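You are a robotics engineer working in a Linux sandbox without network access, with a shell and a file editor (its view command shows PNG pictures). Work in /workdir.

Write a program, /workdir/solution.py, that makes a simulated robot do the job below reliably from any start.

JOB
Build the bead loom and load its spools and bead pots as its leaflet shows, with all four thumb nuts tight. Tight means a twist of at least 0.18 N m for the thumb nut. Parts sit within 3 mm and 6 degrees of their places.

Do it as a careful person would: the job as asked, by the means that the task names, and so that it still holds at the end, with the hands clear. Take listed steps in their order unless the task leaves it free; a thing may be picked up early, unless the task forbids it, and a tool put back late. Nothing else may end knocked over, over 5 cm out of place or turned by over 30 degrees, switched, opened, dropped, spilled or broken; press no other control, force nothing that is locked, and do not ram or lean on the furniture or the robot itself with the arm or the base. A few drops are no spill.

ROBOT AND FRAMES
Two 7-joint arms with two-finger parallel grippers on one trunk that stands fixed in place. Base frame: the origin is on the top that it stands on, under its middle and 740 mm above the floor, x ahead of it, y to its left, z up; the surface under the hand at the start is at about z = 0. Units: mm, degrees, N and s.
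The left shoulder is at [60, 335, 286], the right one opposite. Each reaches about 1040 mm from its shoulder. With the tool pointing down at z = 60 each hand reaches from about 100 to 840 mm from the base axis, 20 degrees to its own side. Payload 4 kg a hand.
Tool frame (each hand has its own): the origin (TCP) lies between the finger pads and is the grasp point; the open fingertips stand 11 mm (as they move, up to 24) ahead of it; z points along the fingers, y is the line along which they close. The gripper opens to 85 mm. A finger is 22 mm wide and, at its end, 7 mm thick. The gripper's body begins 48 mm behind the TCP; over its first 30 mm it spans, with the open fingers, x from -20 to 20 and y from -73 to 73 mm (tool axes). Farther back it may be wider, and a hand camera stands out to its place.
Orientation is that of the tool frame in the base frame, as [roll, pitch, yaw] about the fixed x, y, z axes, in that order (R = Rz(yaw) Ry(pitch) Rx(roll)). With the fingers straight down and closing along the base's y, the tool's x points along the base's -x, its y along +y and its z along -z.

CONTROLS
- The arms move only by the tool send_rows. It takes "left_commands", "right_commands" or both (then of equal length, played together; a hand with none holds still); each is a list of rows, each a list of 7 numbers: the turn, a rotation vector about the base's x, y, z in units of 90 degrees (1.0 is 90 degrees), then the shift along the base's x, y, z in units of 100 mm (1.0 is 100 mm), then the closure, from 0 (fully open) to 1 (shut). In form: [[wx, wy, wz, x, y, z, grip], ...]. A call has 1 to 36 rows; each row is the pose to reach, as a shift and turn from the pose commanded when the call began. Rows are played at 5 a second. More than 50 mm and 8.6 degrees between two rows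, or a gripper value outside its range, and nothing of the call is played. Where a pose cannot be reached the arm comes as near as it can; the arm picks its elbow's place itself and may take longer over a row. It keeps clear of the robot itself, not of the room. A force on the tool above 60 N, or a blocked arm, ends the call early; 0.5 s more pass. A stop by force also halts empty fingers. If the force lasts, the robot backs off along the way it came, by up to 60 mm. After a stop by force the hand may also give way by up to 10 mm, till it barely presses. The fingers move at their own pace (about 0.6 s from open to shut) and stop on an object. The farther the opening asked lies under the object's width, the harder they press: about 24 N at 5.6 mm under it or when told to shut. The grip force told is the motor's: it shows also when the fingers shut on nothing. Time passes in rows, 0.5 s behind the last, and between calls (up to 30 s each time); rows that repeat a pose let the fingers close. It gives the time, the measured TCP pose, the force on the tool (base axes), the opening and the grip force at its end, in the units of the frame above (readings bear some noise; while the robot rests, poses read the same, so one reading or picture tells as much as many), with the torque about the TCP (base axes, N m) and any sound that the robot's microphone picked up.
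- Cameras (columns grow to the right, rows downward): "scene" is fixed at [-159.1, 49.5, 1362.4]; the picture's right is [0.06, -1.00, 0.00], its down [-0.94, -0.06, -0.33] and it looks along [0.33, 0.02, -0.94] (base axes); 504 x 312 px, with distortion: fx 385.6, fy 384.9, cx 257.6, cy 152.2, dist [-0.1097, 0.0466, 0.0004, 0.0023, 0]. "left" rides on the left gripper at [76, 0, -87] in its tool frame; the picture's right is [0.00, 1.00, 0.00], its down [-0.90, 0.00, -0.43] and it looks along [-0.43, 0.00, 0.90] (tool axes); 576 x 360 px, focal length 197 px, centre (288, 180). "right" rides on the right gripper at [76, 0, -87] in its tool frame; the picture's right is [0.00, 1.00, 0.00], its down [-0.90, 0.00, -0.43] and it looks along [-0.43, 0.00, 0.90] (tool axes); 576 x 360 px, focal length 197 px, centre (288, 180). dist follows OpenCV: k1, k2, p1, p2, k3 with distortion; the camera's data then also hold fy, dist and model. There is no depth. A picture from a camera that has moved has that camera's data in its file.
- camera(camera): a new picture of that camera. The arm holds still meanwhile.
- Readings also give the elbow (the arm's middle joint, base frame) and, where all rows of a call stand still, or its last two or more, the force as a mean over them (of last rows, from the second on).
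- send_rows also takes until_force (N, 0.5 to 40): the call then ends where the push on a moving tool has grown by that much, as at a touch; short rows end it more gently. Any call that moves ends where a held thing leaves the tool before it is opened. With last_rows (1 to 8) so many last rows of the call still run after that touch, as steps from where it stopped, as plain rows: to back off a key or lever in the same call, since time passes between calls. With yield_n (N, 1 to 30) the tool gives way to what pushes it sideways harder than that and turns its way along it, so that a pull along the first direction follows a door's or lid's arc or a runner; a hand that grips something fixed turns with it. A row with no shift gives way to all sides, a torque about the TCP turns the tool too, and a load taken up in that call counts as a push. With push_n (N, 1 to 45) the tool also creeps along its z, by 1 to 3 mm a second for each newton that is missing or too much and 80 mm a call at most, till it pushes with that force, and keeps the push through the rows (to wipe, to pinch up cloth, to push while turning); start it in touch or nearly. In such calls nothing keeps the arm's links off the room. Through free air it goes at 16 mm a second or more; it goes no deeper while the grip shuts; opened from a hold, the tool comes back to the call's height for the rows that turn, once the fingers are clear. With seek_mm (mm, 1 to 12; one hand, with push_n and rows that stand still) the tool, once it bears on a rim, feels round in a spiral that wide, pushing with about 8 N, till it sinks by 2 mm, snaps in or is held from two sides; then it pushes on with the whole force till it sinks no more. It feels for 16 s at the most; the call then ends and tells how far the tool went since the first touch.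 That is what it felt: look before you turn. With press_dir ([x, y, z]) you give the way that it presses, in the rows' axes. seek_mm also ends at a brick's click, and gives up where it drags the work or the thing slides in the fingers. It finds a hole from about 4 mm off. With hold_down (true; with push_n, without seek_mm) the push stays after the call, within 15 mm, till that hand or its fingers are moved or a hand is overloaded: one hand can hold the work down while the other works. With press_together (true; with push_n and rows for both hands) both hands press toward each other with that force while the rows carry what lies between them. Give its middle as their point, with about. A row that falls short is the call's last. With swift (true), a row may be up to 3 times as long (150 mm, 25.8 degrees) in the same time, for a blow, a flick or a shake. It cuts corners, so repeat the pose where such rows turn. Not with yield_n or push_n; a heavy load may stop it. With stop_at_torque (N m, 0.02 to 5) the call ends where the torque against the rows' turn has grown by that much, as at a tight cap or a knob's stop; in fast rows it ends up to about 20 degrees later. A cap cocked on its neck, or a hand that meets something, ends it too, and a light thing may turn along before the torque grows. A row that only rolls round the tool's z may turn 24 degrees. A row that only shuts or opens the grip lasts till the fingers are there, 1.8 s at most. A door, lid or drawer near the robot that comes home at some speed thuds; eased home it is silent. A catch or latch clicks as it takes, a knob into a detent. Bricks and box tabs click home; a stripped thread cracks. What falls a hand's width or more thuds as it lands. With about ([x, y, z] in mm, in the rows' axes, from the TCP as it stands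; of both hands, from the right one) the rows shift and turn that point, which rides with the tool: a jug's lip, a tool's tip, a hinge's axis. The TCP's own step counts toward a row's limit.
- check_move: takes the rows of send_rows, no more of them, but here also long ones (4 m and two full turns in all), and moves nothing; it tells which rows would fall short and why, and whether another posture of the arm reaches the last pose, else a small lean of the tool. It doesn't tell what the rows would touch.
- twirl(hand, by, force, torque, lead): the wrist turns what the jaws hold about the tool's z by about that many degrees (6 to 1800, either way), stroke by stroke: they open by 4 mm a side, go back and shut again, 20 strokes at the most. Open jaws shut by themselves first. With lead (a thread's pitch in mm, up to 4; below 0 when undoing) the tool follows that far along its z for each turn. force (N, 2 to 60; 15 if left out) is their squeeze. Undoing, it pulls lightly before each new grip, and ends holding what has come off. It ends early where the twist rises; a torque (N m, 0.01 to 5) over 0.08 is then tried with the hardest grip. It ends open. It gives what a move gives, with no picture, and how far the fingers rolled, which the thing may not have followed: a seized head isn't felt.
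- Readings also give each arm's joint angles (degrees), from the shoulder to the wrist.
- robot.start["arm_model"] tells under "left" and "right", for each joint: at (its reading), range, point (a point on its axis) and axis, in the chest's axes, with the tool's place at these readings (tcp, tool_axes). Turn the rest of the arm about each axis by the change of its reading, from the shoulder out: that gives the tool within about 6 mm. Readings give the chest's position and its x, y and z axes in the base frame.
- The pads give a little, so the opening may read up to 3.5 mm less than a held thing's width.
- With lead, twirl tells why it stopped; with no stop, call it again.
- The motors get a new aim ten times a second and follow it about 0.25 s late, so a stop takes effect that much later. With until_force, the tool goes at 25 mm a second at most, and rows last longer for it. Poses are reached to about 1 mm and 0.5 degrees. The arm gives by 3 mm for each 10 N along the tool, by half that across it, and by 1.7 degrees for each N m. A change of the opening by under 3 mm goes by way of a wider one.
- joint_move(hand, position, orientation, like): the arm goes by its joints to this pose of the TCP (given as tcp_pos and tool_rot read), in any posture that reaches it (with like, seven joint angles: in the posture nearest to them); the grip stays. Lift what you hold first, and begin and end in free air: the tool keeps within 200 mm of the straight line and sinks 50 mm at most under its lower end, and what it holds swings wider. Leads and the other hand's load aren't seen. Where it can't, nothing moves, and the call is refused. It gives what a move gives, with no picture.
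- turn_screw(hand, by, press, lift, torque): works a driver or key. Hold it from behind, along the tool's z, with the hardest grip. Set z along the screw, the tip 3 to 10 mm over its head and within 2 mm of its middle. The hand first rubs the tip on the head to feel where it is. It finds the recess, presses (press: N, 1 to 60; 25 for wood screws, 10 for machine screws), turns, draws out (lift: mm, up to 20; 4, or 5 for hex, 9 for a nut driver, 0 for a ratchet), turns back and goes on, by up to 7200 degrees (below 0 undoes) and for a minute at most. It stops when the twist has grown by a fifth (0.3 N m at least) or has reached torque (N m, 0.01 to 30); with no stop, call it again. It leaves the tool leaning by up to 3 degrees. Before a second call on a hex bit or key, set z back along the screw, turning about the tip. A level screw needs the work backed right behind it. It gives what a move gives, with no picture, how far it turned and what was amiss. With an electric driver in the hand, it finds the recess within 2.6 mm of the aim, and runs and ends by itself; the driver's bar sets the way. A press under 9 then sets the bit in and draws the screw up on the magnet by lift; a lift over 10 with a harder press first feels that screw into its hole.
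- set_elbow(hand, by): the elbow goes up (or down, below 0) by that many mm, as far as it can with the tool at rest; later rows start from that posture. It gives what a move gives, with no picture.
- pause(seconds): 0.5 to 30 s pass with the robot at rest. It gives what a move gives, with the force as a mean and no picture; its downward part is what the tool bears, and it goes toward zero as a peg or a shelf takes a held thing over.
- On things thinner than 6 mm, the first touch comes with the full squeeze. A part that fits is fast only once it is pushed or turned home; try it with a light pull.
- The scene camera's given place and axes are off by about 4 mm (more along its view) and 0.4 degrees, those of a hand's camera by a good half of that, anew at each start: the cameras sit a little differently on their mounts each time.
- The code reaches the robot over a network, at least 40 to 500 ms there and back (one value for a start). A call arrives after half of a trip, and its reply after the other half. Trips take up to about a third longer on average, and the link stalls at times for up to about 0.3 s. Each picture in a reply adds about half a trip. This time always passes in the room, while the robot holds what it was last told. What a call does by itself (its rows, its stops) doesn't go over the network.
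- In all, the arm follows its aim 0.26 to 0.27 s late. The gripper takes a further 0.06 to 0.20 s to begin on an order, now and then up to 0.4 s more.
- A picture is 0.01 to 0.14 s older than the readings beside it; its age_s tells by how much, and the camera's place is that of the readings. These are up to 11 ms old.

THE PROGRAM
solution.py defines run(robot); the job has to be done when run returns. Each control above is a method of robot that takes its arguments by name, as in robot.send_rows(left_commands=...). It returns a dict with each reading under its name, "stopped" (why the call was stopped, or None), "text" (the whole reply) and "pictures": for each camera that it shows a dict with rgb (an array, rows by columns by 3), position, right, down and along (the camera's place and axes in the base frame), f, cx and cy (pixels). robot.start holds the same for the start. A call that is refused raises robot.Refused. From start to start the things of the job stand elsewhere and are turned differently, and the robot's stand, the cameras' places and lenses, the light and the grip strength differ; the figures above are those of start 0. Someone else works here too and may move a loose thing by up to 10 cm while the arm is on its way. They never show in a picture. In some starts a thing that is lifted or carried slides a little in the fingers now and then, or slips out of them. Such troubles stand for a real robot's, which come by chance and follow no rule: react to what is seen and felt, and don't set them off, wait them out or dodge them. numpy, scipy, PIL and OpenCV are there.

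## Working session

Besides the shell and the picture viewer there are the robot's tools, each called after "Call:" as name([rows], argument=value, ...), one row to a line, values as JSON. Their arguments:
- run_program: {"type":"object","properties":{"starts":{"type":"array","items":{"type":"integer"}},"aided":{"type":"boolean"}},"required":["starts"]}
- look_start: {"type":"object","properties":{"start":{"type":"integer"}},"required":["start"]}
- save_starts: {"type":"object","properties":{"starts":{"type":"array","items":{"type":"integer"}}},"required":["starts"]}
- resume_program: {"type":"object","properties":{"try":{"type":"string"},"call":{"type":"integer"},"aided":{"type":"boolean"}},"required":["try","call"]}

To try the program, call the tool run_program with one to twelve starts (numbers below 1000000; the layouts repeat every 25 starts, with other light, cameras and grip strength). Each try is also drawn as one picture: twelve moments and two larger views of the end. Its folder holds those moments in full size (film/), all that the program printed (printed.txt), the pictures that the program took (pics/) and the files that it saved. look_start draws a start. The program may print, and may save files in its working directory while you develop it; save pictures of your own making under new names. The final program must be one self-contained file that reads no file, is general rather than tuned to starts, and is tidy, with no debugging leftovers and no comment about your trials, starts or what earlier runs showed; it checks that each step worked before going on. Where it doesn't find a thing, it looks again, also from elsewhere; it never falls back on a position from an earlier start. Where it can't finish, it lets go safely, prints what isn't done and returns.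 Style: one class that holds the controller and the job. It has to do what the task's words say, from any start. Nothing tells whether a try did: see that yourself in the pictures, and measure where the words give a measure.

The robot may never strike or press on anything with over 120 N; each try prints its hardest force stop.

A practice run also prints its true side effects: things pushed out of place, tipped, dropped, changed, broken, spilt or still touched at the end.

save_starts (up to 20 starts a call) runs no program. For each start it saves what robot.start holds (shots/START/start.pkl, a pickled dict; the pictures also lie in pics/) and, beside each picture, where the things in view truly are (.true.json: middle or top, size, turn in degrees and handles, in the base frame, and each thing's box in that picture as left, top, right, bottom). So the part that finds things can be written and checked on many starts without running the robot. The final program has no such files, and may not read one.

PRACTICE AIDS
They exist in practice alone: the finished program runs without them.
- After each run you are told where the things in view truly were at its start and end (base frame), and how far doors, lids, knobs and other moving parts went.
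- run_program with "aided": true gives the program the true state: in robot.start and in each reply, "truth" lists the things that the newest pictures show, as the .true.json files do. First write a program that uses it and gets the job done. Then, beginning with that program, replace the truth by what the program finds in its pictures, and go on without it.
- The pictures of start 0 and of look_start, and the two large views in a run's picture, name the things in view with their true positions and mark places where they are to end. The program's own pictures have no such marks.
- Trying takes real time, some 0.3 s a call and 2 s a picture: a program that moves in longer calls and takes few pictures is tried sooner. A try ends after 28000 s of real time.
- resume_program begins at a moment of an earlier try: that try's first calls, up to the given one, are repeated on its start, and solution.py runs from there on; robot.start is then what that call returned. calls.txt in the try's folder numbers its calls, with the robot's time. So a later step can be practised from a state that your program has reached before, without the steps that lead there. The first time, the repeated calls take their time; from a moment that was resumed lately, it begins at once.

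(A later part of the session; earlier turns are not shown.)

```bash
cd /workdir; python3 -c "
import json,pickle,numpy as np
from collections import Counter
for s in range(28):
    st=pickle.load(open(f'shots/{s}/start.pkl','rb'))
    seen={}
    for c in ['scene','left','right']:
        for t in json.load(open(f'shots/{s}/pics/000_{c}.true.json'))['things']:
            seen[(t['name'],tuple(t['centre']))]=t
    b=[t for t in seen.values() if t['name']=='loom base'][0]
    P=np.array([t['centre'] for t in seen.values()])
    print(s,'base',b['centre'],b['yaw'],'x',P[:,0].min(),P[:,0].max(),'y',P[:,1].min(),P[:,1].max(),'L',st['left_tcp_pos'],'R',st['right_tcp_pos'],len(seen),[(t['name'],t['centre'],t['tilt']) for t in seen.values() if t['tilt']], set(t['name'] for t in seen.values())-{'loom base','loom cheek','warp roller','comb bar','thumb nut','spool pin','red bead pot','teal bead pot','white bead pot','blue thread spool','yellow thread spool'})
"
python3 -c "
import cv2, numpy as np
ims=[]
for s in range(12,28):
    im=cv2.imread(f'shots/{s}/pics/000_scene.png')
    ims.append(im)
g=np.vstack([np.hstack(ims[i*4:i*4+4]) for i in range(4)])
cv2.imwrite('v/scenes.png',g)
ims=[]
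for s in range(0,12):
    im=cv2.imread(f'shots/{s}/pics/000_left.png')[::-1,::-1]
    ims.append(im)
g=np.vstack([np.hstack(ims[i*3:i*3+3]) for i in range(4)])
cv2.imwrite('v/lefts.png',g)
"
```

```text
0 base [359.0, 105.0, 47.0] -90.0 x 93.0 495.0 y -228.0 365.0 L [408.7, 210.8, 325.6] R [447.3, -107.2, 307.1] 16 [('thumb nut', [219.0, -46.0, 12.0], 61)] set()
1 base [359.0, 205.0, 47.0] -90.0 x 73.0 485.0 y -69.0 472.0 L [487.8, 393.7, 369.7] R [376.2, -7.0, 275.4] 16 [] set()
2 base [359.0, 505.0, 47.0] -90.0 x 119.0 582.0 y 162.0 786.0 L [62.2, 677.3, 352.7] R [452.6, 81.7, 312.7] 16 [] set()
3 base [359.0, 155.0, 47.0] -90.0 x 64.0 463.0 y -100.0 444.0 L [373.2, 395.0, 373.7] R [375.7, 22.3, 354.3] 16 [] set()
4 base [364.0, 107.0, 47.0] -91.0 x 83.0 472.0 y -231.0 385.0 L [395.3, 372.7, 361.5] R [374.8, 32.1, 322.9] 16 [] set()
5 base [341.0, 316.0, 47.0] -97.0 x 130.0 476.0 y -6.0 594.0 L [400.1, 482.8, 379.0] R [375.5, 21.7, 334.0] 16 [] set()
6 base [343.0, 404.0, 47.0] -89.0 x 132.0 524.0 y 68.0 672.0 L [387.1, 531.9, 353.9] R [376.2, 4.2, 361.0] 16 [] set()
7 base [311.0, 360.0, 47.0] -90.0 x -13.0 433.0 y 25.0 610.0 L [498.5, 569.2, 277.1] R [375.8, 16.0, 285.8] 16 [('spool pin', [214.0, 223.0, 13.0], 73)] set()
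8 base [294.0, 108.0, 47.0] -87.0 x 10.0 481.0 y -204.0 390.0 L [391.1, 241.2, 295.2] R [450.3, -93.2, 319.8] 16 [] set()
9 base [359.0, 405.0, 47.0] -90.0 x 28.0 528.0 y 91.0 706.0 L [362.3, 545.2, 333.2] R [373.6, 44.0, 289.3] 16 [] set()
10 base [302.0, 102.0, 47.0] -90.0 x -32.0 489.0 y -198.0 409.0 L [413.4, 352.7, 296.2] R [376.1, 7.3, 348.8] 16 [] set()
11 base [350.0, 308.0, 47.0] -96.0 x 121.0 515.0 y -11.0 610.0 L [426.7, 459.4, 313.9] R [374.8, 31.4, 328.8] 16 [] set()
12 base [359.0, 205.0, 47.0] -90.0 x 59.0 545.0 y -105.0 460.0 L [431.2, 455.4, 328.2] R [376.2, 7.8, 364.8] 16 [] set()
13 base [359.0, 406.0, 47.0] -90.0 x 121.0 484.0 y 88.0 709.0 L [349.8, 490.0, 378.9] R [376.1, 4.7, 362.7] 16 [] set()
14 base [348.0, 108.0, 47.0] -92.0 x 85.0 476.0 y -195.0 376.0 L [255.1, 276.6, 308.9] R [372.3, -53.8, 318.4] 16 [] set()
15 base [312.0, 251.0, 47.0] -90.0 x 20.0 437.0 y -20.0 576.0 L [349.7, 494.3, 356.3] R [375.8, 14.5, 349.8] 16 [] set()
16 base [359.0, 367.0, 47.0] -90.0 x 137.0 502.0 y 56.0 698.0 L [418.0, 557.0, 295.0] R [375.5, 20.6, 289.6] 16 [] set()
17 base [316.0, 223.0, 47.0] -89.0 x 107.0 433.0 y -81.0 501.0 L [269.5, 372.4, 338.9] R [375.0, 28.7, 351.3] 16 [] set()
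18 base [353.0, 490.0, 47.0] -88.0 x 78.0 476.0 y 184.0 770.0 L [423.9, 461.8, 339.7] R [375.4, 27.8, 367.1] 16 [] set()
19 base [347.0, 402.0, 47.0] -92.0 x 47.0 504.0 y 92.0 669.0 L [166.9, 662.3, 301.5] R [375.1, 25.2, 309.3] 16 [] set()
20 base [359.0, 405.0, 47.0] -90.0 x 42.0 509.0 y 101.0 712.0 L [412.1, 464.6, 345.7] R [376.4, 3.1, 335.1] 16 [] set()
21 base [359.0, 105.0, 47.0] -90.0 x 77.0 487.0 y -120.0 374.0 L [424.3, 177.4, 374.7] R [445.3, -115.1, 335.7] 16 [] set()
22 base [320.0, 363.0, 47.0] -90.0 x 55.0 460.0 y 34.0 624.0 L [426.5, 619.9, 299.4] R [376.2, 9.4, 269.9] 16 [] set()
23 base [359.0, 105.0, 47.0] -90.0 x 74.0 487.0 y -204.0 386.0 L [424.0, 339.9, 350.9] R [452.8, -79.8, 332.6] 16 [] set()
24 base [359.0, 105.0, 47.0] -90.0 x 113.0 492.0 y -210.0 378.0 L [435.6, 325.1, 304.8] R [373.1, -46.5, 315.4] 16 [] set()
25 base [359.0, 105.0, 47.0] -90.0 x 84.0 495.0 y -228.0 365.0 L [400.5, 226.0, 354.3] R [443.0, -124.1, 334.7] 16 [('thumb nut', [219.0, -46.0, 12.0], 61)] set()
26 base [359.0, 205.0, 47.0] -90.0 x 73.0 484.0 y -69.0 472.0 L [343.6, 305.5, 370.4] R [376.1, -15.0, 358.0] 16 [] set()
27 base [359.0, 505.0, 47.0] -90.0 x 119.0 582.0 y 162.0 786.0 L [62.1, 676.2, 349.4] R [375.0, 27.4, 318.1] 16 [] set()
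```

View /workdir/v/scenes.png

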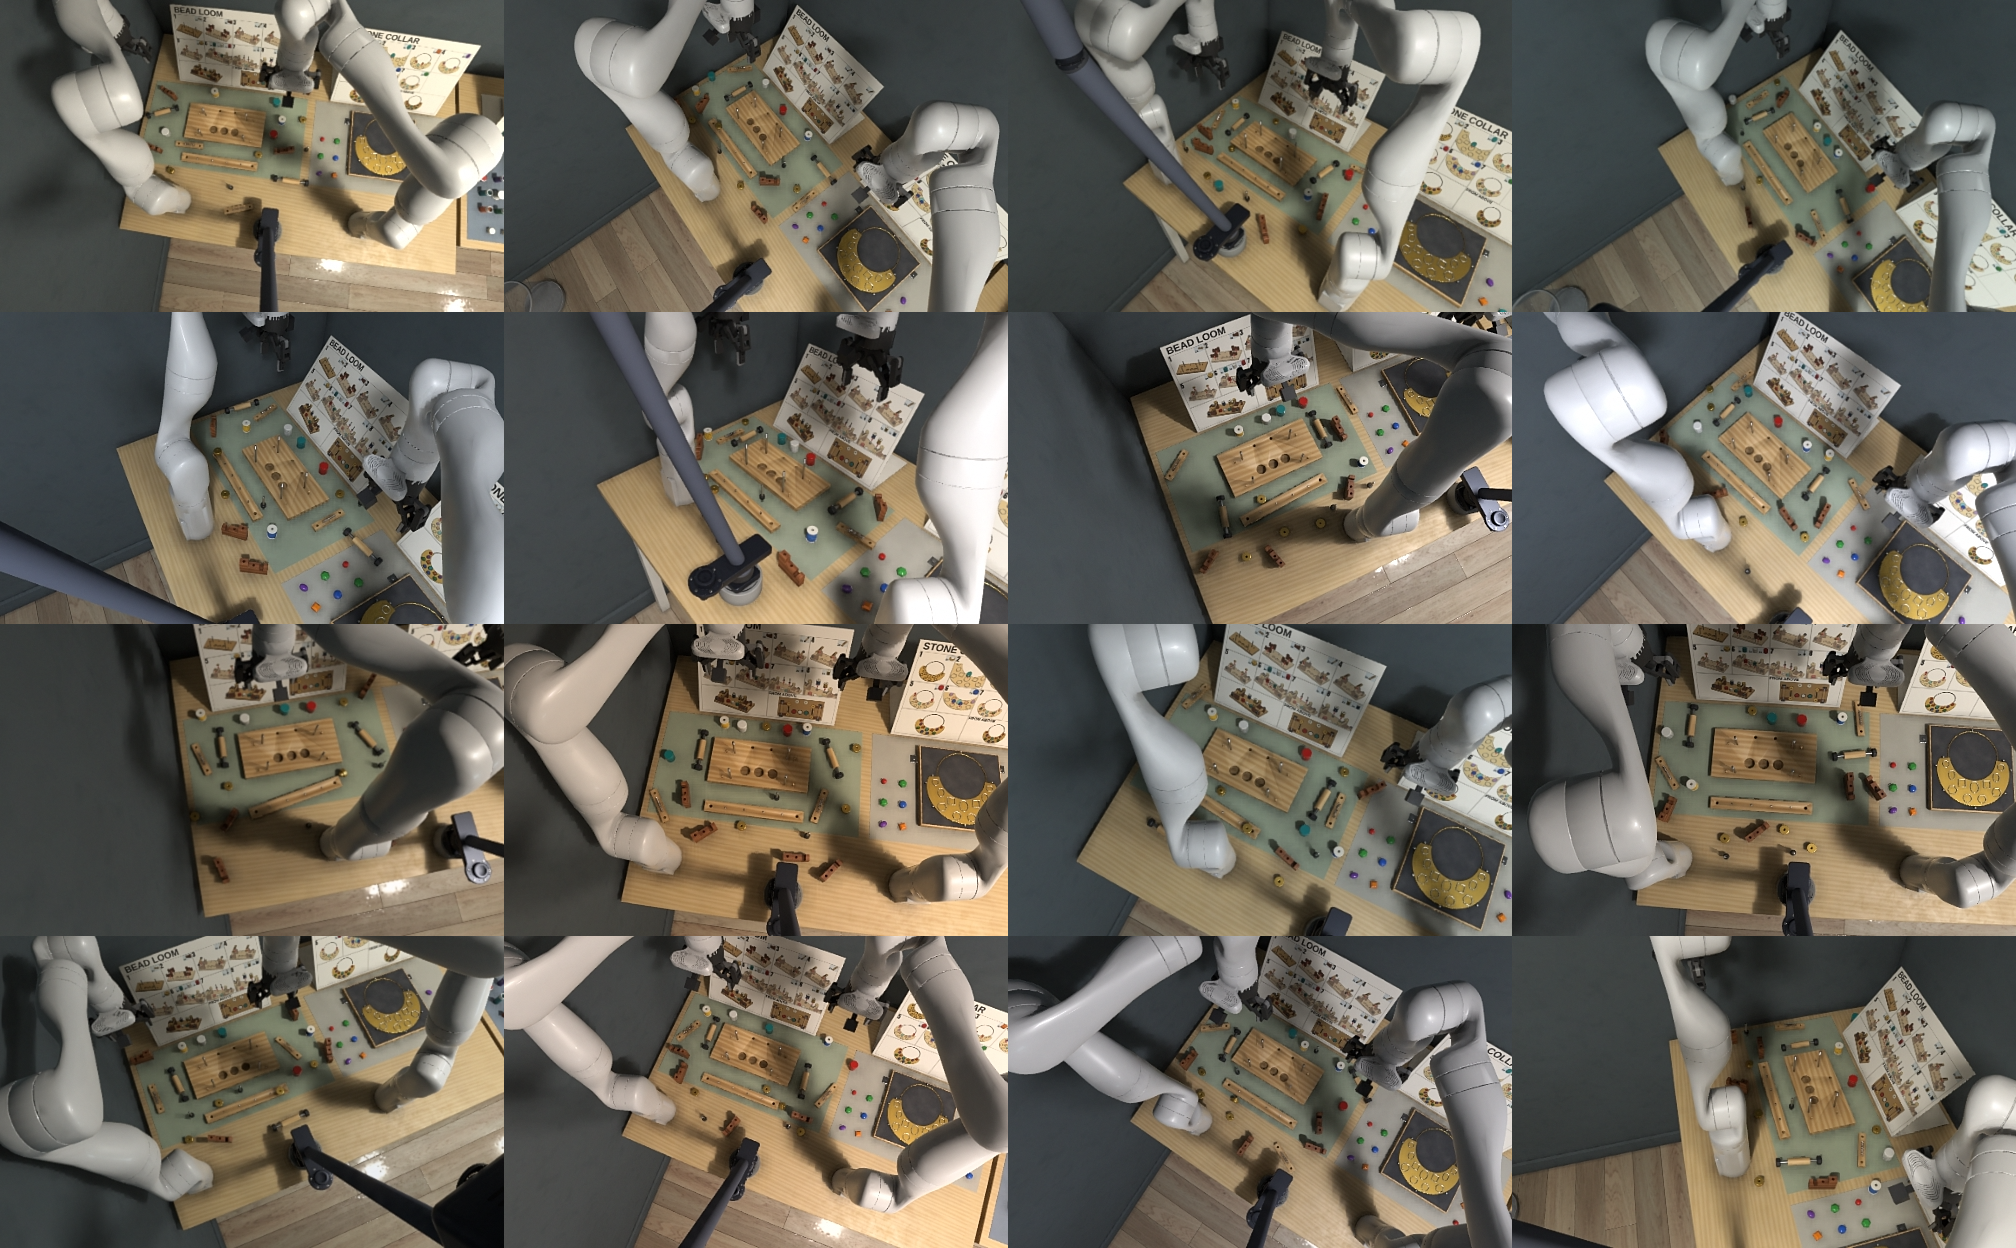

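View /workdir/v/lefts.png

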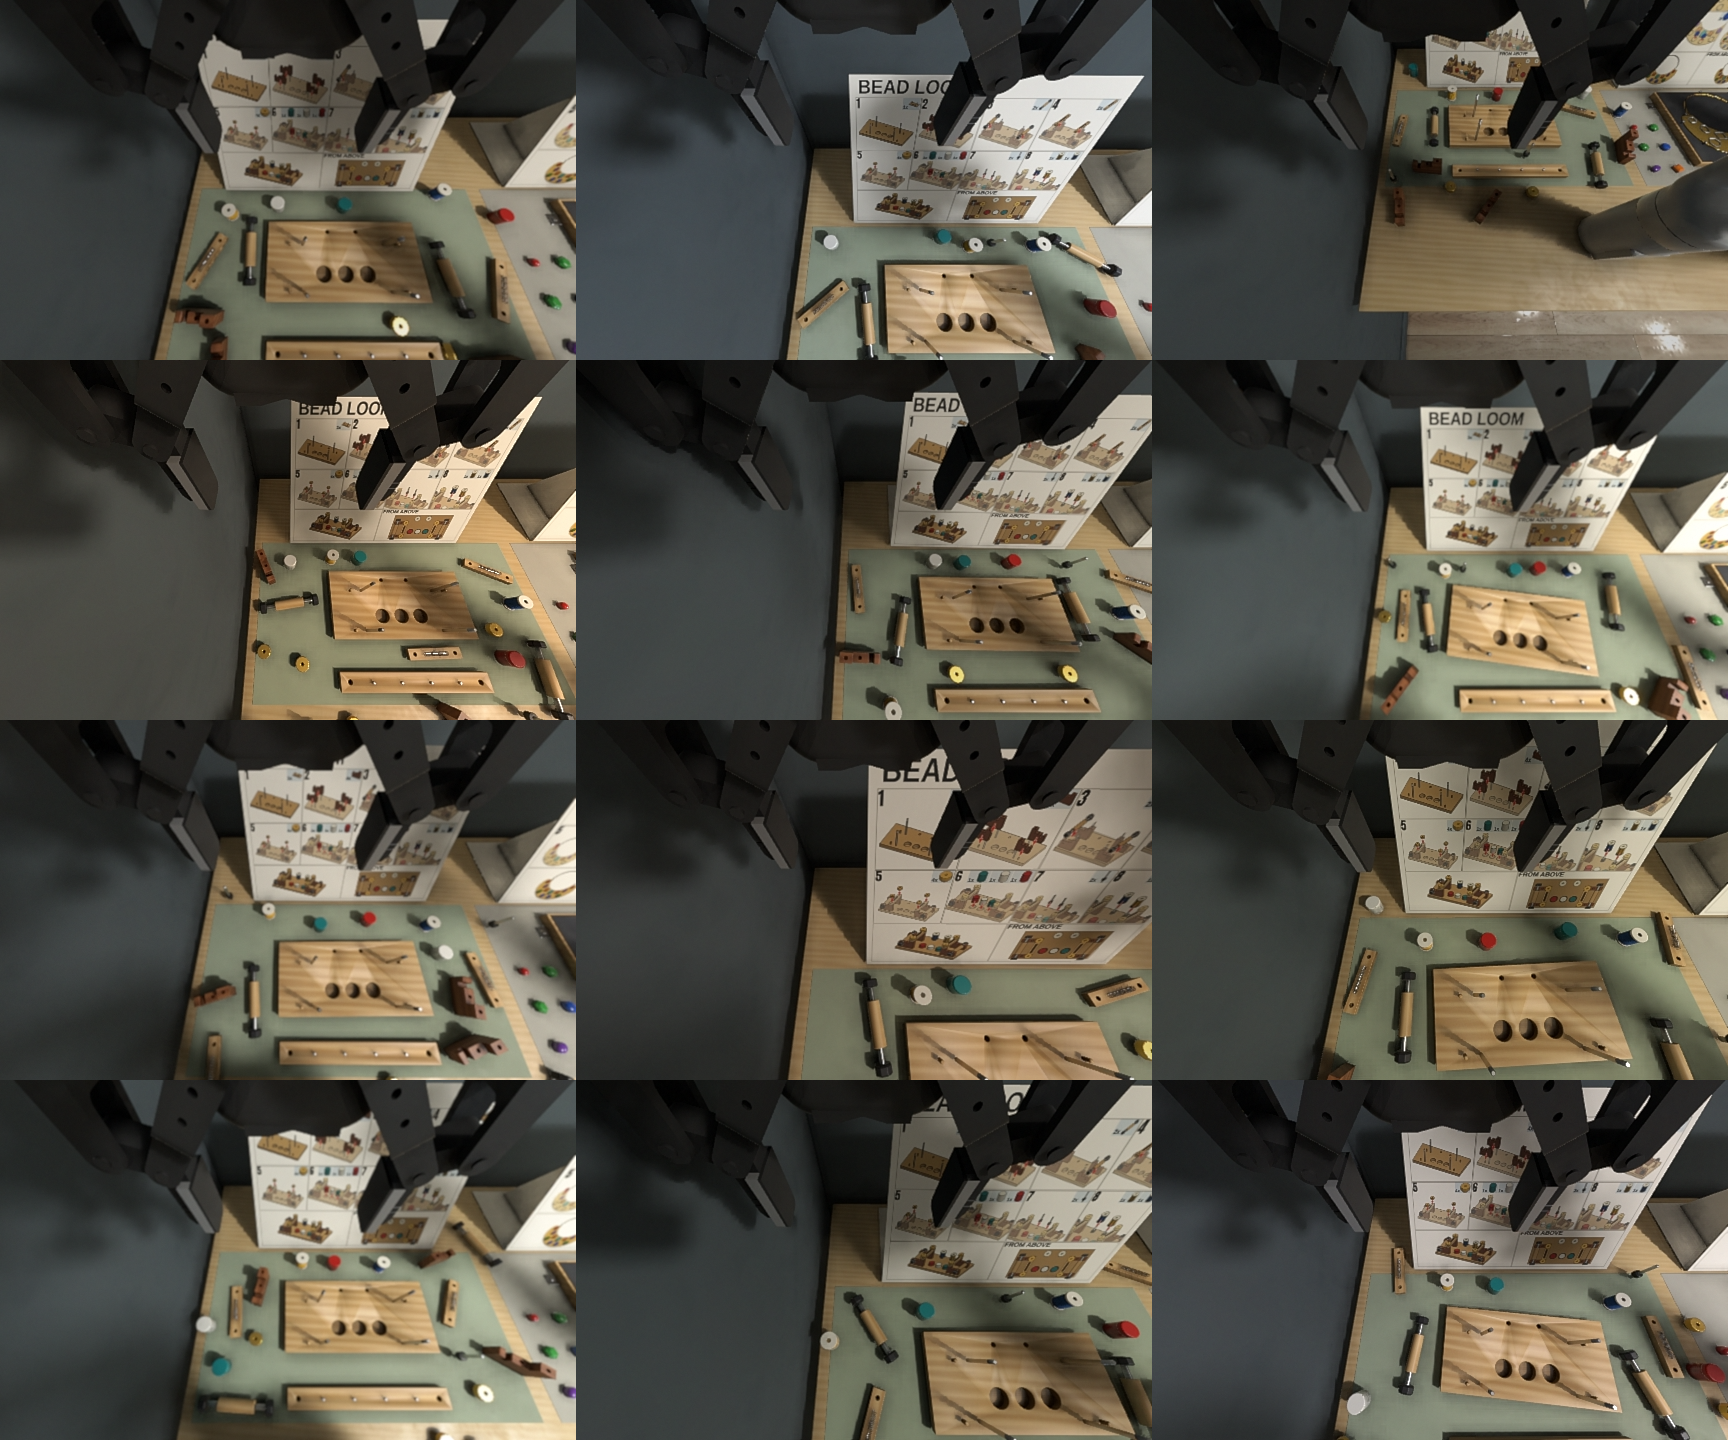

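```bash
cd /workdir; mkdir -p dev; cat > dev/lib0.py <<'EOF'
import numpy as np, pickle, time
from scipy.spatial.transform import Rotation as Rot
def Rz(a): return Rot.from_euler('z',a,degrees=True).as_matrix()
def Ry(a): return Rot.from_euler('y',a,degrees=True).as_matrix()
def Rx(a): return Rot.from_euler('x',a,degrees=True).as_matrix()
DOWN=np.diag([-1.,1.,-1.])
class X:
    def __init__(s,robot):
        s.r=robot; s.last=robot.start; s.g={'left':0.,'right':0.}; s.log=[]
    def pose(s,h):
        return np.array(s.last[h+'_tcp_pos'],float), Rot.from_euler('xyz',s.last[h+'_tool_rot'],degrees=True).as_matrix()
    def upd(s,o):
        if 'left_tcp_pos' in o: s.last=o
        return o
    def move(s,h,p=None,R=None,g=None,step=45,rstep=8,**kw):
        p0,R0=s.pose(h)
        p=p0 if p is None else np.array(p,float); R=R0 if R is None else R
        if g is not None: s.g[h]=g
        w=Rot.from_matrix(R@R0.T).as_rotvec(degrees=True); d=p-p0
        n=int(max(1,np.ceil(np.linalg.norm(d)/step),np.ceil(np.linalg.norm(w)/rstep)))
        m=min(n,36)
        rows=[[*(w*i/n/90),*(d*i/n/100),s.g[h]] for i in range(1,m+1)]
        o=s.upd(s.r.send_rows(**{h+'_commands':[[float(v) for v in r] for r in rows]},**kw))
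        if o['stopped']: print('STOP',o['stopped'])
        elif m<n: return s.move(h,p,R,g,step,rstep,**kw)
        return o
    def pic(s,c,tag=''):
        o=s.r.camera(camera=c)
        s.log.append(dict(tag=tag,cam=c,pic=o['pictures'][c],last={k:v for k,v in s.last.items() if k!='pictures'},truth=o.get('truth')))
        return o
    def save(s):
        pickle.dump(s.log,open('log.pkl','wb'))
EOF
cat > dev/e1.py <<'EOF'
def run(robot):
    x=X(robot)
    print(robot.start.get('truth'))
    u=np.array([213.,0,231]); u/=np.linalg.norm(u); n=np.array([-u[2],0,u[0]])
    R=Ry(-47.3)@DOWN
    o=x.move('right',[400,-300,330]); print(o['text']); print(o.keys(), o['pictures'].keys())
    x.move('left',[500,140,330],R)
    o=x.pic('left'); print(o['text']); print(o.keys())
    def look(y,v,d):
        c=np.array([503.,y,0])+u*v+n*d
        p=c-R@np.array([76,0,-87.])
        x.move('left',p,R); x.pic('left',f'{y},{v},{d}')
        print(y,v,d,p,x.last['left_tcp_pos'],x.last['left_joint angles'])
    look(140,100,260)
    for y in (290,190,90,-10): look(y,205,125)
    for y in (-10,90,190,290): look(y,115,125)
    for y in (240,40): look(y,45,135)
    x.move('left',[450,105,250],DOWN)
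    for p in ([400,105,200],[400,105,130],[300,105,130],[400,300,100],[300,300,100],[270,-80,100],[400,-100,100]):
        x.move('left',[p[0],p[1],200]); x.move('left',p,DOWN); x.pic('left')
    x.move('left',[400,105,250]);
    x.save()
EOF
cat dev/lib0.py dev/e1.py > solution.py
```

```text
(no output)
```

Call:
run_program(starts=[0], aided=true)

```text
start 0: the program ran to its end; ended at 73 s after 48 calls; force stops 0; side effects: none; picture: runs/004_start0/film.png
truly, at the start (base frame, mm): loom base middle [359.0, 105.0, 47.0], turned -90.0 degrees; loom cheek middle [268.0, 359.0, 26.0], turned 88.0 degrees; loom cheek middle [201.0, 318.0, 26.0], turned 4.0 degrees; loom cheek middle [93.0, 85.0, 26.0], turned 160.0 degrees; loom cheek middle [205.0, -121.0, 26.0], turned -86.0 degrees; warp roller middle [376.0, 284.0, 12.0], turned -87.0 degrees; comb bar middle [357.0, 365.0, 10.0], turned 62.0 degrees; warp roller middle [329.0, -88.0, 12.0], turned -83.0 degrees; comb bar middle [310.0, -176.0, 10.0], turned -112.0 degrees; blue thread spool middle [495.0, -117.0, 18.0], turned -113.0 degrees; yellow thread spool middle [448.0, 330.0, 18.0], turned 166.0 degrees; red bead pot middle [442.0, -228.0, 16.0], turned -131.0 degrees; white bead pot middle [466.0, 233.0, 16.0], turned -120.0 degrees; teal bead pot middle [464.0, 94.0, 16.0], turned 86.0 degrees; thumb nut middle [219.0, -46.0, 12.0], turned 137.0 degrees; thumb nut middle [161.0, -134.0, 8.0], turned -142.0 degrees
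truly, at the end (base frame, mm): loom base middle [359.0, 105.0, 47.0], turned -90.0 degrees; loom cheek middle [268.0, 359.0, 26.0], turned 88.0 degrees; loom cheek middle [201.0, 318.0, 26.0], turned 4.0 degrees; loom cheek middle [93.0, 85.0, 26.0], turned 160.0 degrees; loom cheek middle [205.0, -121.0, 26.0], turned -86.0 degrees; warp roller middle [376.0, 284.0, 12.0], turned -87.0 degrees; comb bar middle [357.0, 365.0, 10.0], turned 62.0 degrees; warp roller middle [329.0, -88.0, 12.0], turned -83.0 degrees; comb bar middle [310.0, -176.0, 10.0], turned -112.0 degrees; blue thread spool middle [495.0, -117.0, 18.0], turned -113.0 degrees; yellow thread spool middle [448.0, 330.0, 18.0], turned 166.0 degrees; red bead pot middle [442.0, -228.0, 16.0], turned -131.0 degrees; white bead pot middle [466.0, 233.0, 16.0], turned -120.0 degrees; teal bead pot middle [464.0, 94.0, 16.0], turned 86.0 degrees; thumb nut middle [219.0, -46.0, 12.0], turned 137.0 degrees; thumb nut middle [161.0, -134.0, 8.0], turned -142.0 degrees
e tool's z of: [350.0, 0.0]
chest position: [-0.1, -0.2, 285.8]
chest axes: [[1.0, -0.0001, 0.0], [0.0001, 1.0, 0.0], [0.0, 0.0, 1.0]]
dict_keys(['stopped', 'text', 'clock', 'left_tcp_pos', 'left_tool_rot', 'left_wrist_force', 'left_wrist_torque', 'left_finger_gap', 'left_grasp_force', 'left_joint angles', 'left_elbow', 'right_tcp_pos', 'right_tool_rot', 'right_wrist_force', 'right_wrist_torque', 'right_finger_gap', 'right_grasp_force', 'right_joint angles', 'right_elbow', "right joints allow a turn about the tool's z of", 'chest position', 'chest axes', 'truth', 'pictures']) dict_keys([])
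taken
dict_keys(['stopped', 'text', 'taken', 'truth', 'pictures'])
140 100 260 [495.122011   140.         246.62025471] [494.6, 144.2, 246.0] [19.9, 12.6, -25.4, 129.1, 90.5, 35.4, 59.5]
290 205 125 [665.54764044 290.         232.29877324] [665.5, 290.5, 233.6] [-3.5, 23.8, -12.1, 113.3, 114.8, 9.5, 63.4]
190 205 125 [665.54764044 190.         232.29877324] [665.3, 186.1, 231.9] [15.7, 26.1, -6.8, 109.2, 93.2, 17.9, 73.8]
90 205 125 [665.54764044  90.         232.29877324] [666.4, 91.6, 231.7] [24.7, 31.0, -10.9, 100.8, 81.1, 29.1, 79.6]
-10 205 125 [665.54764044 -10.         232.29877324] [663.9, -8.5, 231.6] [33.2, 37.7, -14.4, 88.3, 73.4, 40.2, 84.0]
-10 115 125 [604.5381294  -10.         166.13352887] [607.2, -9.4, 168.1] [45.9, 38.3, -1.0, 101.1, 84.7, 32.9, 61.3]
90 115 125 [604.5381294   90.         166.13352887] [603.2, 91.3, 168.8] [38.5, 32.1, 2.2, 114.6, 105.0, 25.8, 45.9]
190 115 125 [604.5381294  190.         166.13352887] [606.2, 185.4, 162.0] [21.4, 29.6, -3.6, 123.2, 131.6, 25.5, 29.6]
290 115 125 [604.5381294  290.         166.13352887] [602.1, 291.1, 168.6] [-2.5, 27.0, -12.4, 128.9, 155.4, 25.1, 20.7]
240 45 135 [549.73459366 240.         121.4505067 ] [545.7, 238.6, 118.4] [9.0, 34.1, -13.9, 138.5, 149.4, 43.4, 14.8]
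40 45 135 [549.73459366  40.         121.4505067 ] [554.6, 43.7, 123.5] [39.1, 38.6, -10.8, 116.7, 107.1, 40.2, 36.7]
STOP stopped in row 5 (left hand): the arm was blocked (upper arm on something outside); the commanded pose is now the measured one
STOP stopped in row 2 (left hand): the arm was blocked (upper arm on something outside); the commanded pose is now the measured one
STOP stopped in row 2 (left hand): the arm was blocked (upper arm on something outside); the commanded pose is now the measured one
STOP stopped in row 3 (left hand): the arm was blocked (upper arm on something outside); the commanded pose is now the measured one
```

```bash
cd /workdir; ls -R runs/004_start0; cat runs/004_start0/printed.txt | cut -c1-1500; cat runs/004_start0/calls.txt | cut -c1-200 | tail -30
```

```text
runs/004_start0:
calls.txt
film
film.png
log.pkl
pics
printed.txt
solution.py

runs/004_start0/film:
00_0s.png
01_7s.png
02_13s.png
03_23s.png
04_29s.png
05_34s.png
06_40s.png
07_46s.png
08_52s.png
09_63s.png
10_68s.png
11_73s.png

runs/004_start0/pics:
000_left.json
000_left.png
000_right.json
000_right.png
000_scene.json
000_scene.png
003_left.json
003_left.png
006_left.json
006_left.png
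008_left.json
008_left.png
011_left.json
011_left.png
013_left.json
013_left.png
015_left.json
015_left.png
018_left.json
018_left.png
021_left.json
021_left.png
023_left.json
023_left.png
025_left.json
025_left.png
028_left.json
028_left.png
031_left.json
031_left.png
036_left.json
036_left.png
039_left.json
039_left.png
043_left.json
043_left.png
047_left.json
047_left.png
051_left.json
051_left.png
055_left.json
055_left.png
059_left.json
059_left.png
[{'name': 'loom base', 'centre': [359.0, 105.0, 47.0], 'size': [290.0, 140.0, 94.0], 'yaw': -90.0, 'tilt': 0, 'foot_top_z': [0.0, 94.0]}, {'name': 'loom cheek', 'centre': [268.0, 359.0, 26.0], 'size': [71.0, 16.0, 52.0], 'yaw': 88.0, 'tilt': 0, 'foot_top_z': [0.0, 52.0]}, {'name': 'loom cheek', 'centre': [201.0, 318.0, 26.0], 'size': [71.0, 16.0, 52.0], 'yaw': 4.0, 'tilt': 0, 'foot_top_z': [0.0, 52.0]}, {'name': 'loom cheek', 'centre': [93.0, 85.0, 26.0], 'size': [71.0, 16.0, 52.0], 'yaw': 160.0, 'tilt': 0, 'foot_top_z': [0.0, 52.0]}, {'name': 'loom cheek', 'centre': [205.0, -121.0, 26.0], 'size': [71.0, 16.0, 52.0], 'yaw': -86.0, 'tilt': 0, 'foot_top_z': [0.0, 52.0]}, {'name': 'warp roller', 'centre': [376.0, 284.0, 12.0], 'size': [24.0, 126.0, 24.0], 'yaw': -87.0, 'tilt': 0, 'foot_top_z': [0.0, 24.0]}, {'name': 'comb bar', 'centre': [357.0, 365.0, 10.0], 'size': [20.0, 104.0, 19.0], 'yaw': 62.0, 'tilt': 0, 'foot_top_z': [0.0, 19.0]}, {'name': 'warp roller', 'centre': [329.0, -88.0, 12.0], 'size': [24.0, 126.0, 24.0], 'yaw': -83.0, 'tilt': 0, 'foot_top_z': [0.0, 24.0]}, {'name': 'comb bar', 'centre': [310.0, -176.0, 10.0], 'size': [20.0, 104.0, 19.0], 'yaw': -112.0, 'tilt': 0, 'foot_top_z': [0.0, 19.0]}, {'name': 'blue thread spool', 'centre': [495.0, -117.0, 18.0], 'size': [27.0, 27.0, 36.0], 'yaw': -113.0, 'tilt': 0,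 'foot_top_z': [0.0, 36.0]}, {'name': 'yellow thread spool', 'centre': [448.0, 330.0, 18.0], 'size': [27.0, 27.0, 36.0], 'yaw': 166.0, 'tilt': 0, 'foot_top_z':
clock: 1.9
left_tcp_pos: [408.6, 210.8, 325.5]
left_tool_rot: [-180.0, 0.0, -180.0]
left_wrist_force: [-0.3, -0.3, 0.1]
left_wrist_torque: [0.03, -0.01, 0.01]
left_finger_gap: 85.6
left_grasp_force: 0.0
left_joint angles: [-0.3, 9.6, -22.6, 93.3, 3.7, 77.8, 157.2]
left_elbow: [126.1, 335.0, 698.8]
right_tcp_pos: [396.4, -299.7, 330.2]
right_tool_rot: [179.8, 0.1, 180.0]
right_wrist_force: [-0.7, 0.9, 0.1]
right_wrist_torque: [0.03, 0.02, -0.03]
right_finger_gap: 85.4
right_grasp_force: 0.0
right_joint angles: [-18.5, 5.2, -25.5, 97.4, 2.1, 77.8, 172.7]
right_elbow: [90.4, -346.1, 704.1]
right joints allow a turn about the tool's z of: [350.0, 0.0]
chest position: [-0.1, -0.2, 285.8]
chest axes: [[1.0, -0.0001, 0.0], [0.0001, 1.0, 0.0], [0.0, 0.0, 1.0]]
dict_keys(['stopped', 'text', 'clock', 'left_tcp_pos', 'left_tool_rot', 'left_wrist_force', 'left_wrist_torque', 'left_finger_gap', 'left_grasp_force', 'left_joint angles', 'left_elbow', 'right_tcp_pos', 'right_tool_rot', 'right_wrist_force', 'right_wrist_torque', 'right_finger_gap', 'right_grasp_force', 'right_joint angles', 'right_elbow', "right joints allow a turn about the tool's z of", 'chest position', 'chest axes', 'truth', 'pictures']) dict_keys([])
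taken
dict_keys(['stopped', 'text', 'taken', 'truth', 'pictures'])
140 100 260 [495.122011   140.         246.62025471] [494.6, 144.2, 246.0] [19.9, 12.6, -25.4, 129.1, 90.5, 35.4, 59.5]
290 205 125 [665.54764044 290.         232.29877324] [665.5, 290.5, 233.6] [-3.5, 23.8, -12.1, 113.3, 114.8, 9.5, 63.4]
190 205 125 [665.54764044 190.         232.29877324] [665.3, 186.1, 231.9] [15.7, 26.1, -6.8, 109.2, 93.2, 17.9, 73.8]
90 205 125 [665.54764044  90.         232.29877324] [666.4, 91.6, 231.7] [24.7, 31.0, -10.9, 100.8, 81.1, 29.1, 79.6]
-10 205 125 [665.54764044 -10.         232.29877324] [663.9, -8.5, 231.6] [33.2, 37.7, -14.4, 88.3, 73.4, 40.2, 84.0]
-10 115 125 [604.5381294  -10.         166.13352887] [607.2, -9.4, 168.1] [45.9, 38.3, -1.0, 101.1, 84.7, 32.9, 61.3]
90 115 125 [604.5381294   90.         166.13352887] [603.2, 91.3, 168.8] [38.5, 32.1, 2.2, 114.6, 105.0, 25.8, 45.9]
190 115 125 [604.5381294  190.         166.13352887] [606.2, 185.4, 162.0] [21.4, 29.6, -3.6, 123.2, 131.6, 25.5, 29.6]
290 115 125 [604.5381294  290.         166.13352887] [602.1, 291.1, 168.6] [-2.5, 27.0, -12.4, 128.9, 155.4, 25.1, 20.7]
240 45 135 [549.73459366 240.         121.4505067 ] [545.7, 238.6, 118.4] [9.0, 34.1, -13.9, 138.5, 149.4, 43.4, 14.8]
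40 45 135 [549.73459366  40.         121.4505067 ] [554.6, 43.7, 123.5] [39.1, 38.6, -10.8, 116.7, 107.1, 40.2, 36.7]
STOP stopped in row 5 (left hand): the arm was blocked (upper arm on something outside); the commanded pose is now the measured one
STOP stopped in row 2 (left hand): the arm was blocked (upper arm on something outside); the commanded pose is now the measured one
STOP stopped in row 2 (left hand): the arm was blocked (upper arm on something outside); the commanded pose is now the measured one
STOP stopped in row 3 (left hand): the arm was blocked (upper arm on something outside); the commanded pose is now the measured one
19 26.1 s camera
20 28.1 s send_rows
21 28.6 s camera
22 30.2 s send_rows
23 30.7 s camera
24 33.8 s send_rows
25 34.2 s camera
26 38.1 s send_rows
27 40.4 s send_rows
28 41.8 s send_rows
29 42.2 s camera
30 43.6 s send_rows
31 45.0 s send_rows
32 45.7 s camera
33 47.6 s send_rows
34 49.0 s send_rows
35 49.6 s camera
36 52.5 s send_rows
37 54.7 s send_rows
38 55.1 s camera
39 57.5 s send_rows
40 58.9 s send_rows
41 59.4 s camera
42 62.8 s send_rows
43 64.7 s send_rows
44 65.2 s camera
45 68.2 s send_rows
46 69.8 s send_rows
47 70.3 s camera
48 72.8 s send_rows
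```

View /workdir/runs/004_start0/film.png

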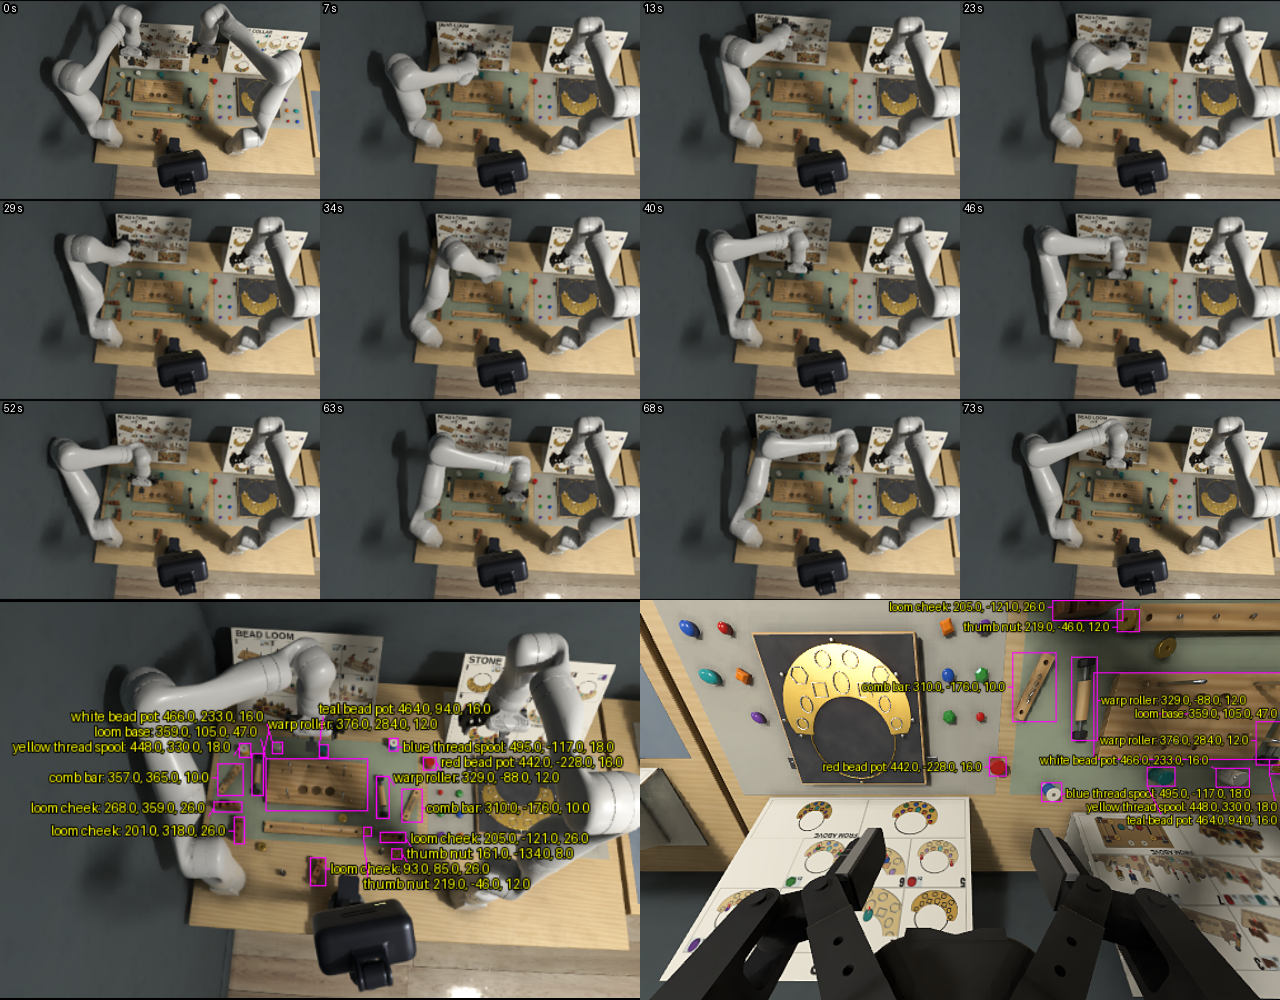

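```bash
cd /workdir; cat > dev/leaf.py <<'EOF'
import pickle, numpy as np, cv2
L=pickle.load(open('runs/004_start0/log.pkl','rb'))
u=np.array([213.,0,231]); u/=np.linalg.norm(u)
def proj(p,P):
    d=P-p['position']; z=d@p['along']
    return (p['f']*(d@p['right'])/z+p['cx']), (p['f']*(d@p['down'])/z+p['cy'])
outs=[]
for i,e in enumerate(L):
    if not e['tag']: continue
    y,v,d=map(float,e['tag'].split(','))
    W=220 if d>200 else 75; S=3.5 if d>200 else 6
    H=160 if d>200 else 58
    yy,vv=np.meshgrid(np.arange(y+W,y-W,-1/S),np.arange(v+H+(50 if d>200 else 10),v-H+(50 if d>200 else 10),-1/S))
    P=np.array([503.,0,0])+vv[...,None]*u+yy[...,None]*np.array([0,1,0])
    a,b=proj(e['pic'],P)
    im=cv2.remap(e['pic']['rgb'][...,::-1],a.astype('f4'),b.astype('f4'),cv2.INTER_LANCZOS4)
    im=np.clip(im*1.3,0,255).astype('u1')
    cv2.imwrite(f'v/leaf{i}.png',im); 
    if d<200: outs.append(im)
cv2.imwrite('v/leafA.png',np.vstack([np.hstack(outs[0:2]),np.hstack(outs[2:4])]))
cv2.imwrite('v/leafB.png',np.vstack([np.hstack([outs[7],outs[6]]),np.hstack([outs[5],outs[4]])]))
cv2.imwrite('v/leafC.png',np.hstack(outs[8:10]))
for e in L: print(e['tag'],e['last']['left_tcp_pos'],e['last']['left_elbow'],e['last']['left_joint angles'])
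EOF
python3 dev/leaf.py
```

```text
 [501.1, 138.4, 329.8] [86.0, 328.4, 707.0] [15.4, 4.0, -27.7, 118.2, 61.7, 36.5, 92.8]
140,100,260 [494.6, 144.2, 246.0] [146.3, 306.6, 698.1] [19.9, 12.6, -25.4, 129.1, 90.5, 35.4, 59.5]
290,205,125 [665.5, 290.5, 233.6] [228.2, 346.9, 671.7] [-3.5, 23.8, -12.1, 113.3, 114.8, 9.5, 63.4]
190,205,125 [665.3, 186.1, 231.9] [235.4, 282.4, 665.0] [15.7, 26.1, -6.8, 109.2, 93.2, 17.9, 73.8]
90,205,125 [666.4, 91.6, 231.7] [257.2, 242.9, 647.5] [24.7, 31.0, -10.9, 100.8, 81.1, 29.1, 79.6]
-10,205,125 [663.9, -8.5, 231.6] [279.3, 197.1, 622.3] [33.2, 37.7, -14.4, 88.3, 73.4, 40.2, 84.0]
-10,115,125 [607.2, -9.4, 168.1] [245.9, 145.5, 613.1] [45.9, 38.3, -1.0, 101.1, 84.7, 32.9, 61.3]
90,115,125 [603.2, 91.3, 168.8] [238.5, 193.8, 645.6] [38.5, 32.1, 2.2, 114.6, 105.0, 25.8, 45.9]
190,115,125 [606.2, 185.4, 162.0] [254.6, 257.7, 652.7] [21.4, 29.6, -3.6, 123.2, 131.6, 25.5, 29.6]
290,115,125 [602.1, 291.1, 168.6] [249.2, 345.8, 662.3] [-2.5, 27.0, -12.4, 128.9, 155.4, 25.1, 20.7]
240,45,135 [545.7, 238.6, 118.4] [291.4, 296.9, 635.6] [9.0, 34.1, -13.9, 138.5, 149.4, 43.4, 14.8]
40,45,135 [554.6, 43.7, 123.5] [267.5, 169.6, 614.2] [39.1, 38.6, -10.8, 116.7, 107.1, 40.2, 36.7]
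 [399.5, 105.5, 200.1] [266.5, 347.3, 655.5] [-3.3, 29.7, -53.5, 101.8, 26.7, 62.2, 120.6]
 [401.0, 106.0, 127.1] [300.3, 334.9, 632.1] [1.1, 35.8, -47.8, 107.8, 33.8, 51.6, 114.5]
 [300.5, 103.6, 130.2] [254.5, 323.5, 660.0] [4.8, 27.8, -51.1, 121.2, 30.5, 44.9, 104.8]
 [348.7, 177.5, 154.9] [227.8, 381.4, 668.0] [-14.3, 25.4, -55.9, 119.5, 28.0, 49.6, 123.9]
 [332.3, 191.1, 149.8] [214.5, 389.9, 671.8] [-17.5, 24.0, -57.4, 123.3, 27.8, 47.2, 126.4]
 [268.4, -82.6, 99.0] [297.1, 168.1, 594.5] [36.1, 43.1, -43.4, 99.2, 36.3, 52.6, 85.3]
 [399.7, -96.7, 100.6] [348.5, 177.6, 551.4] [29.1, 51.2, -42.6, 80.8, 36.7, 62.4, 101.8]
```

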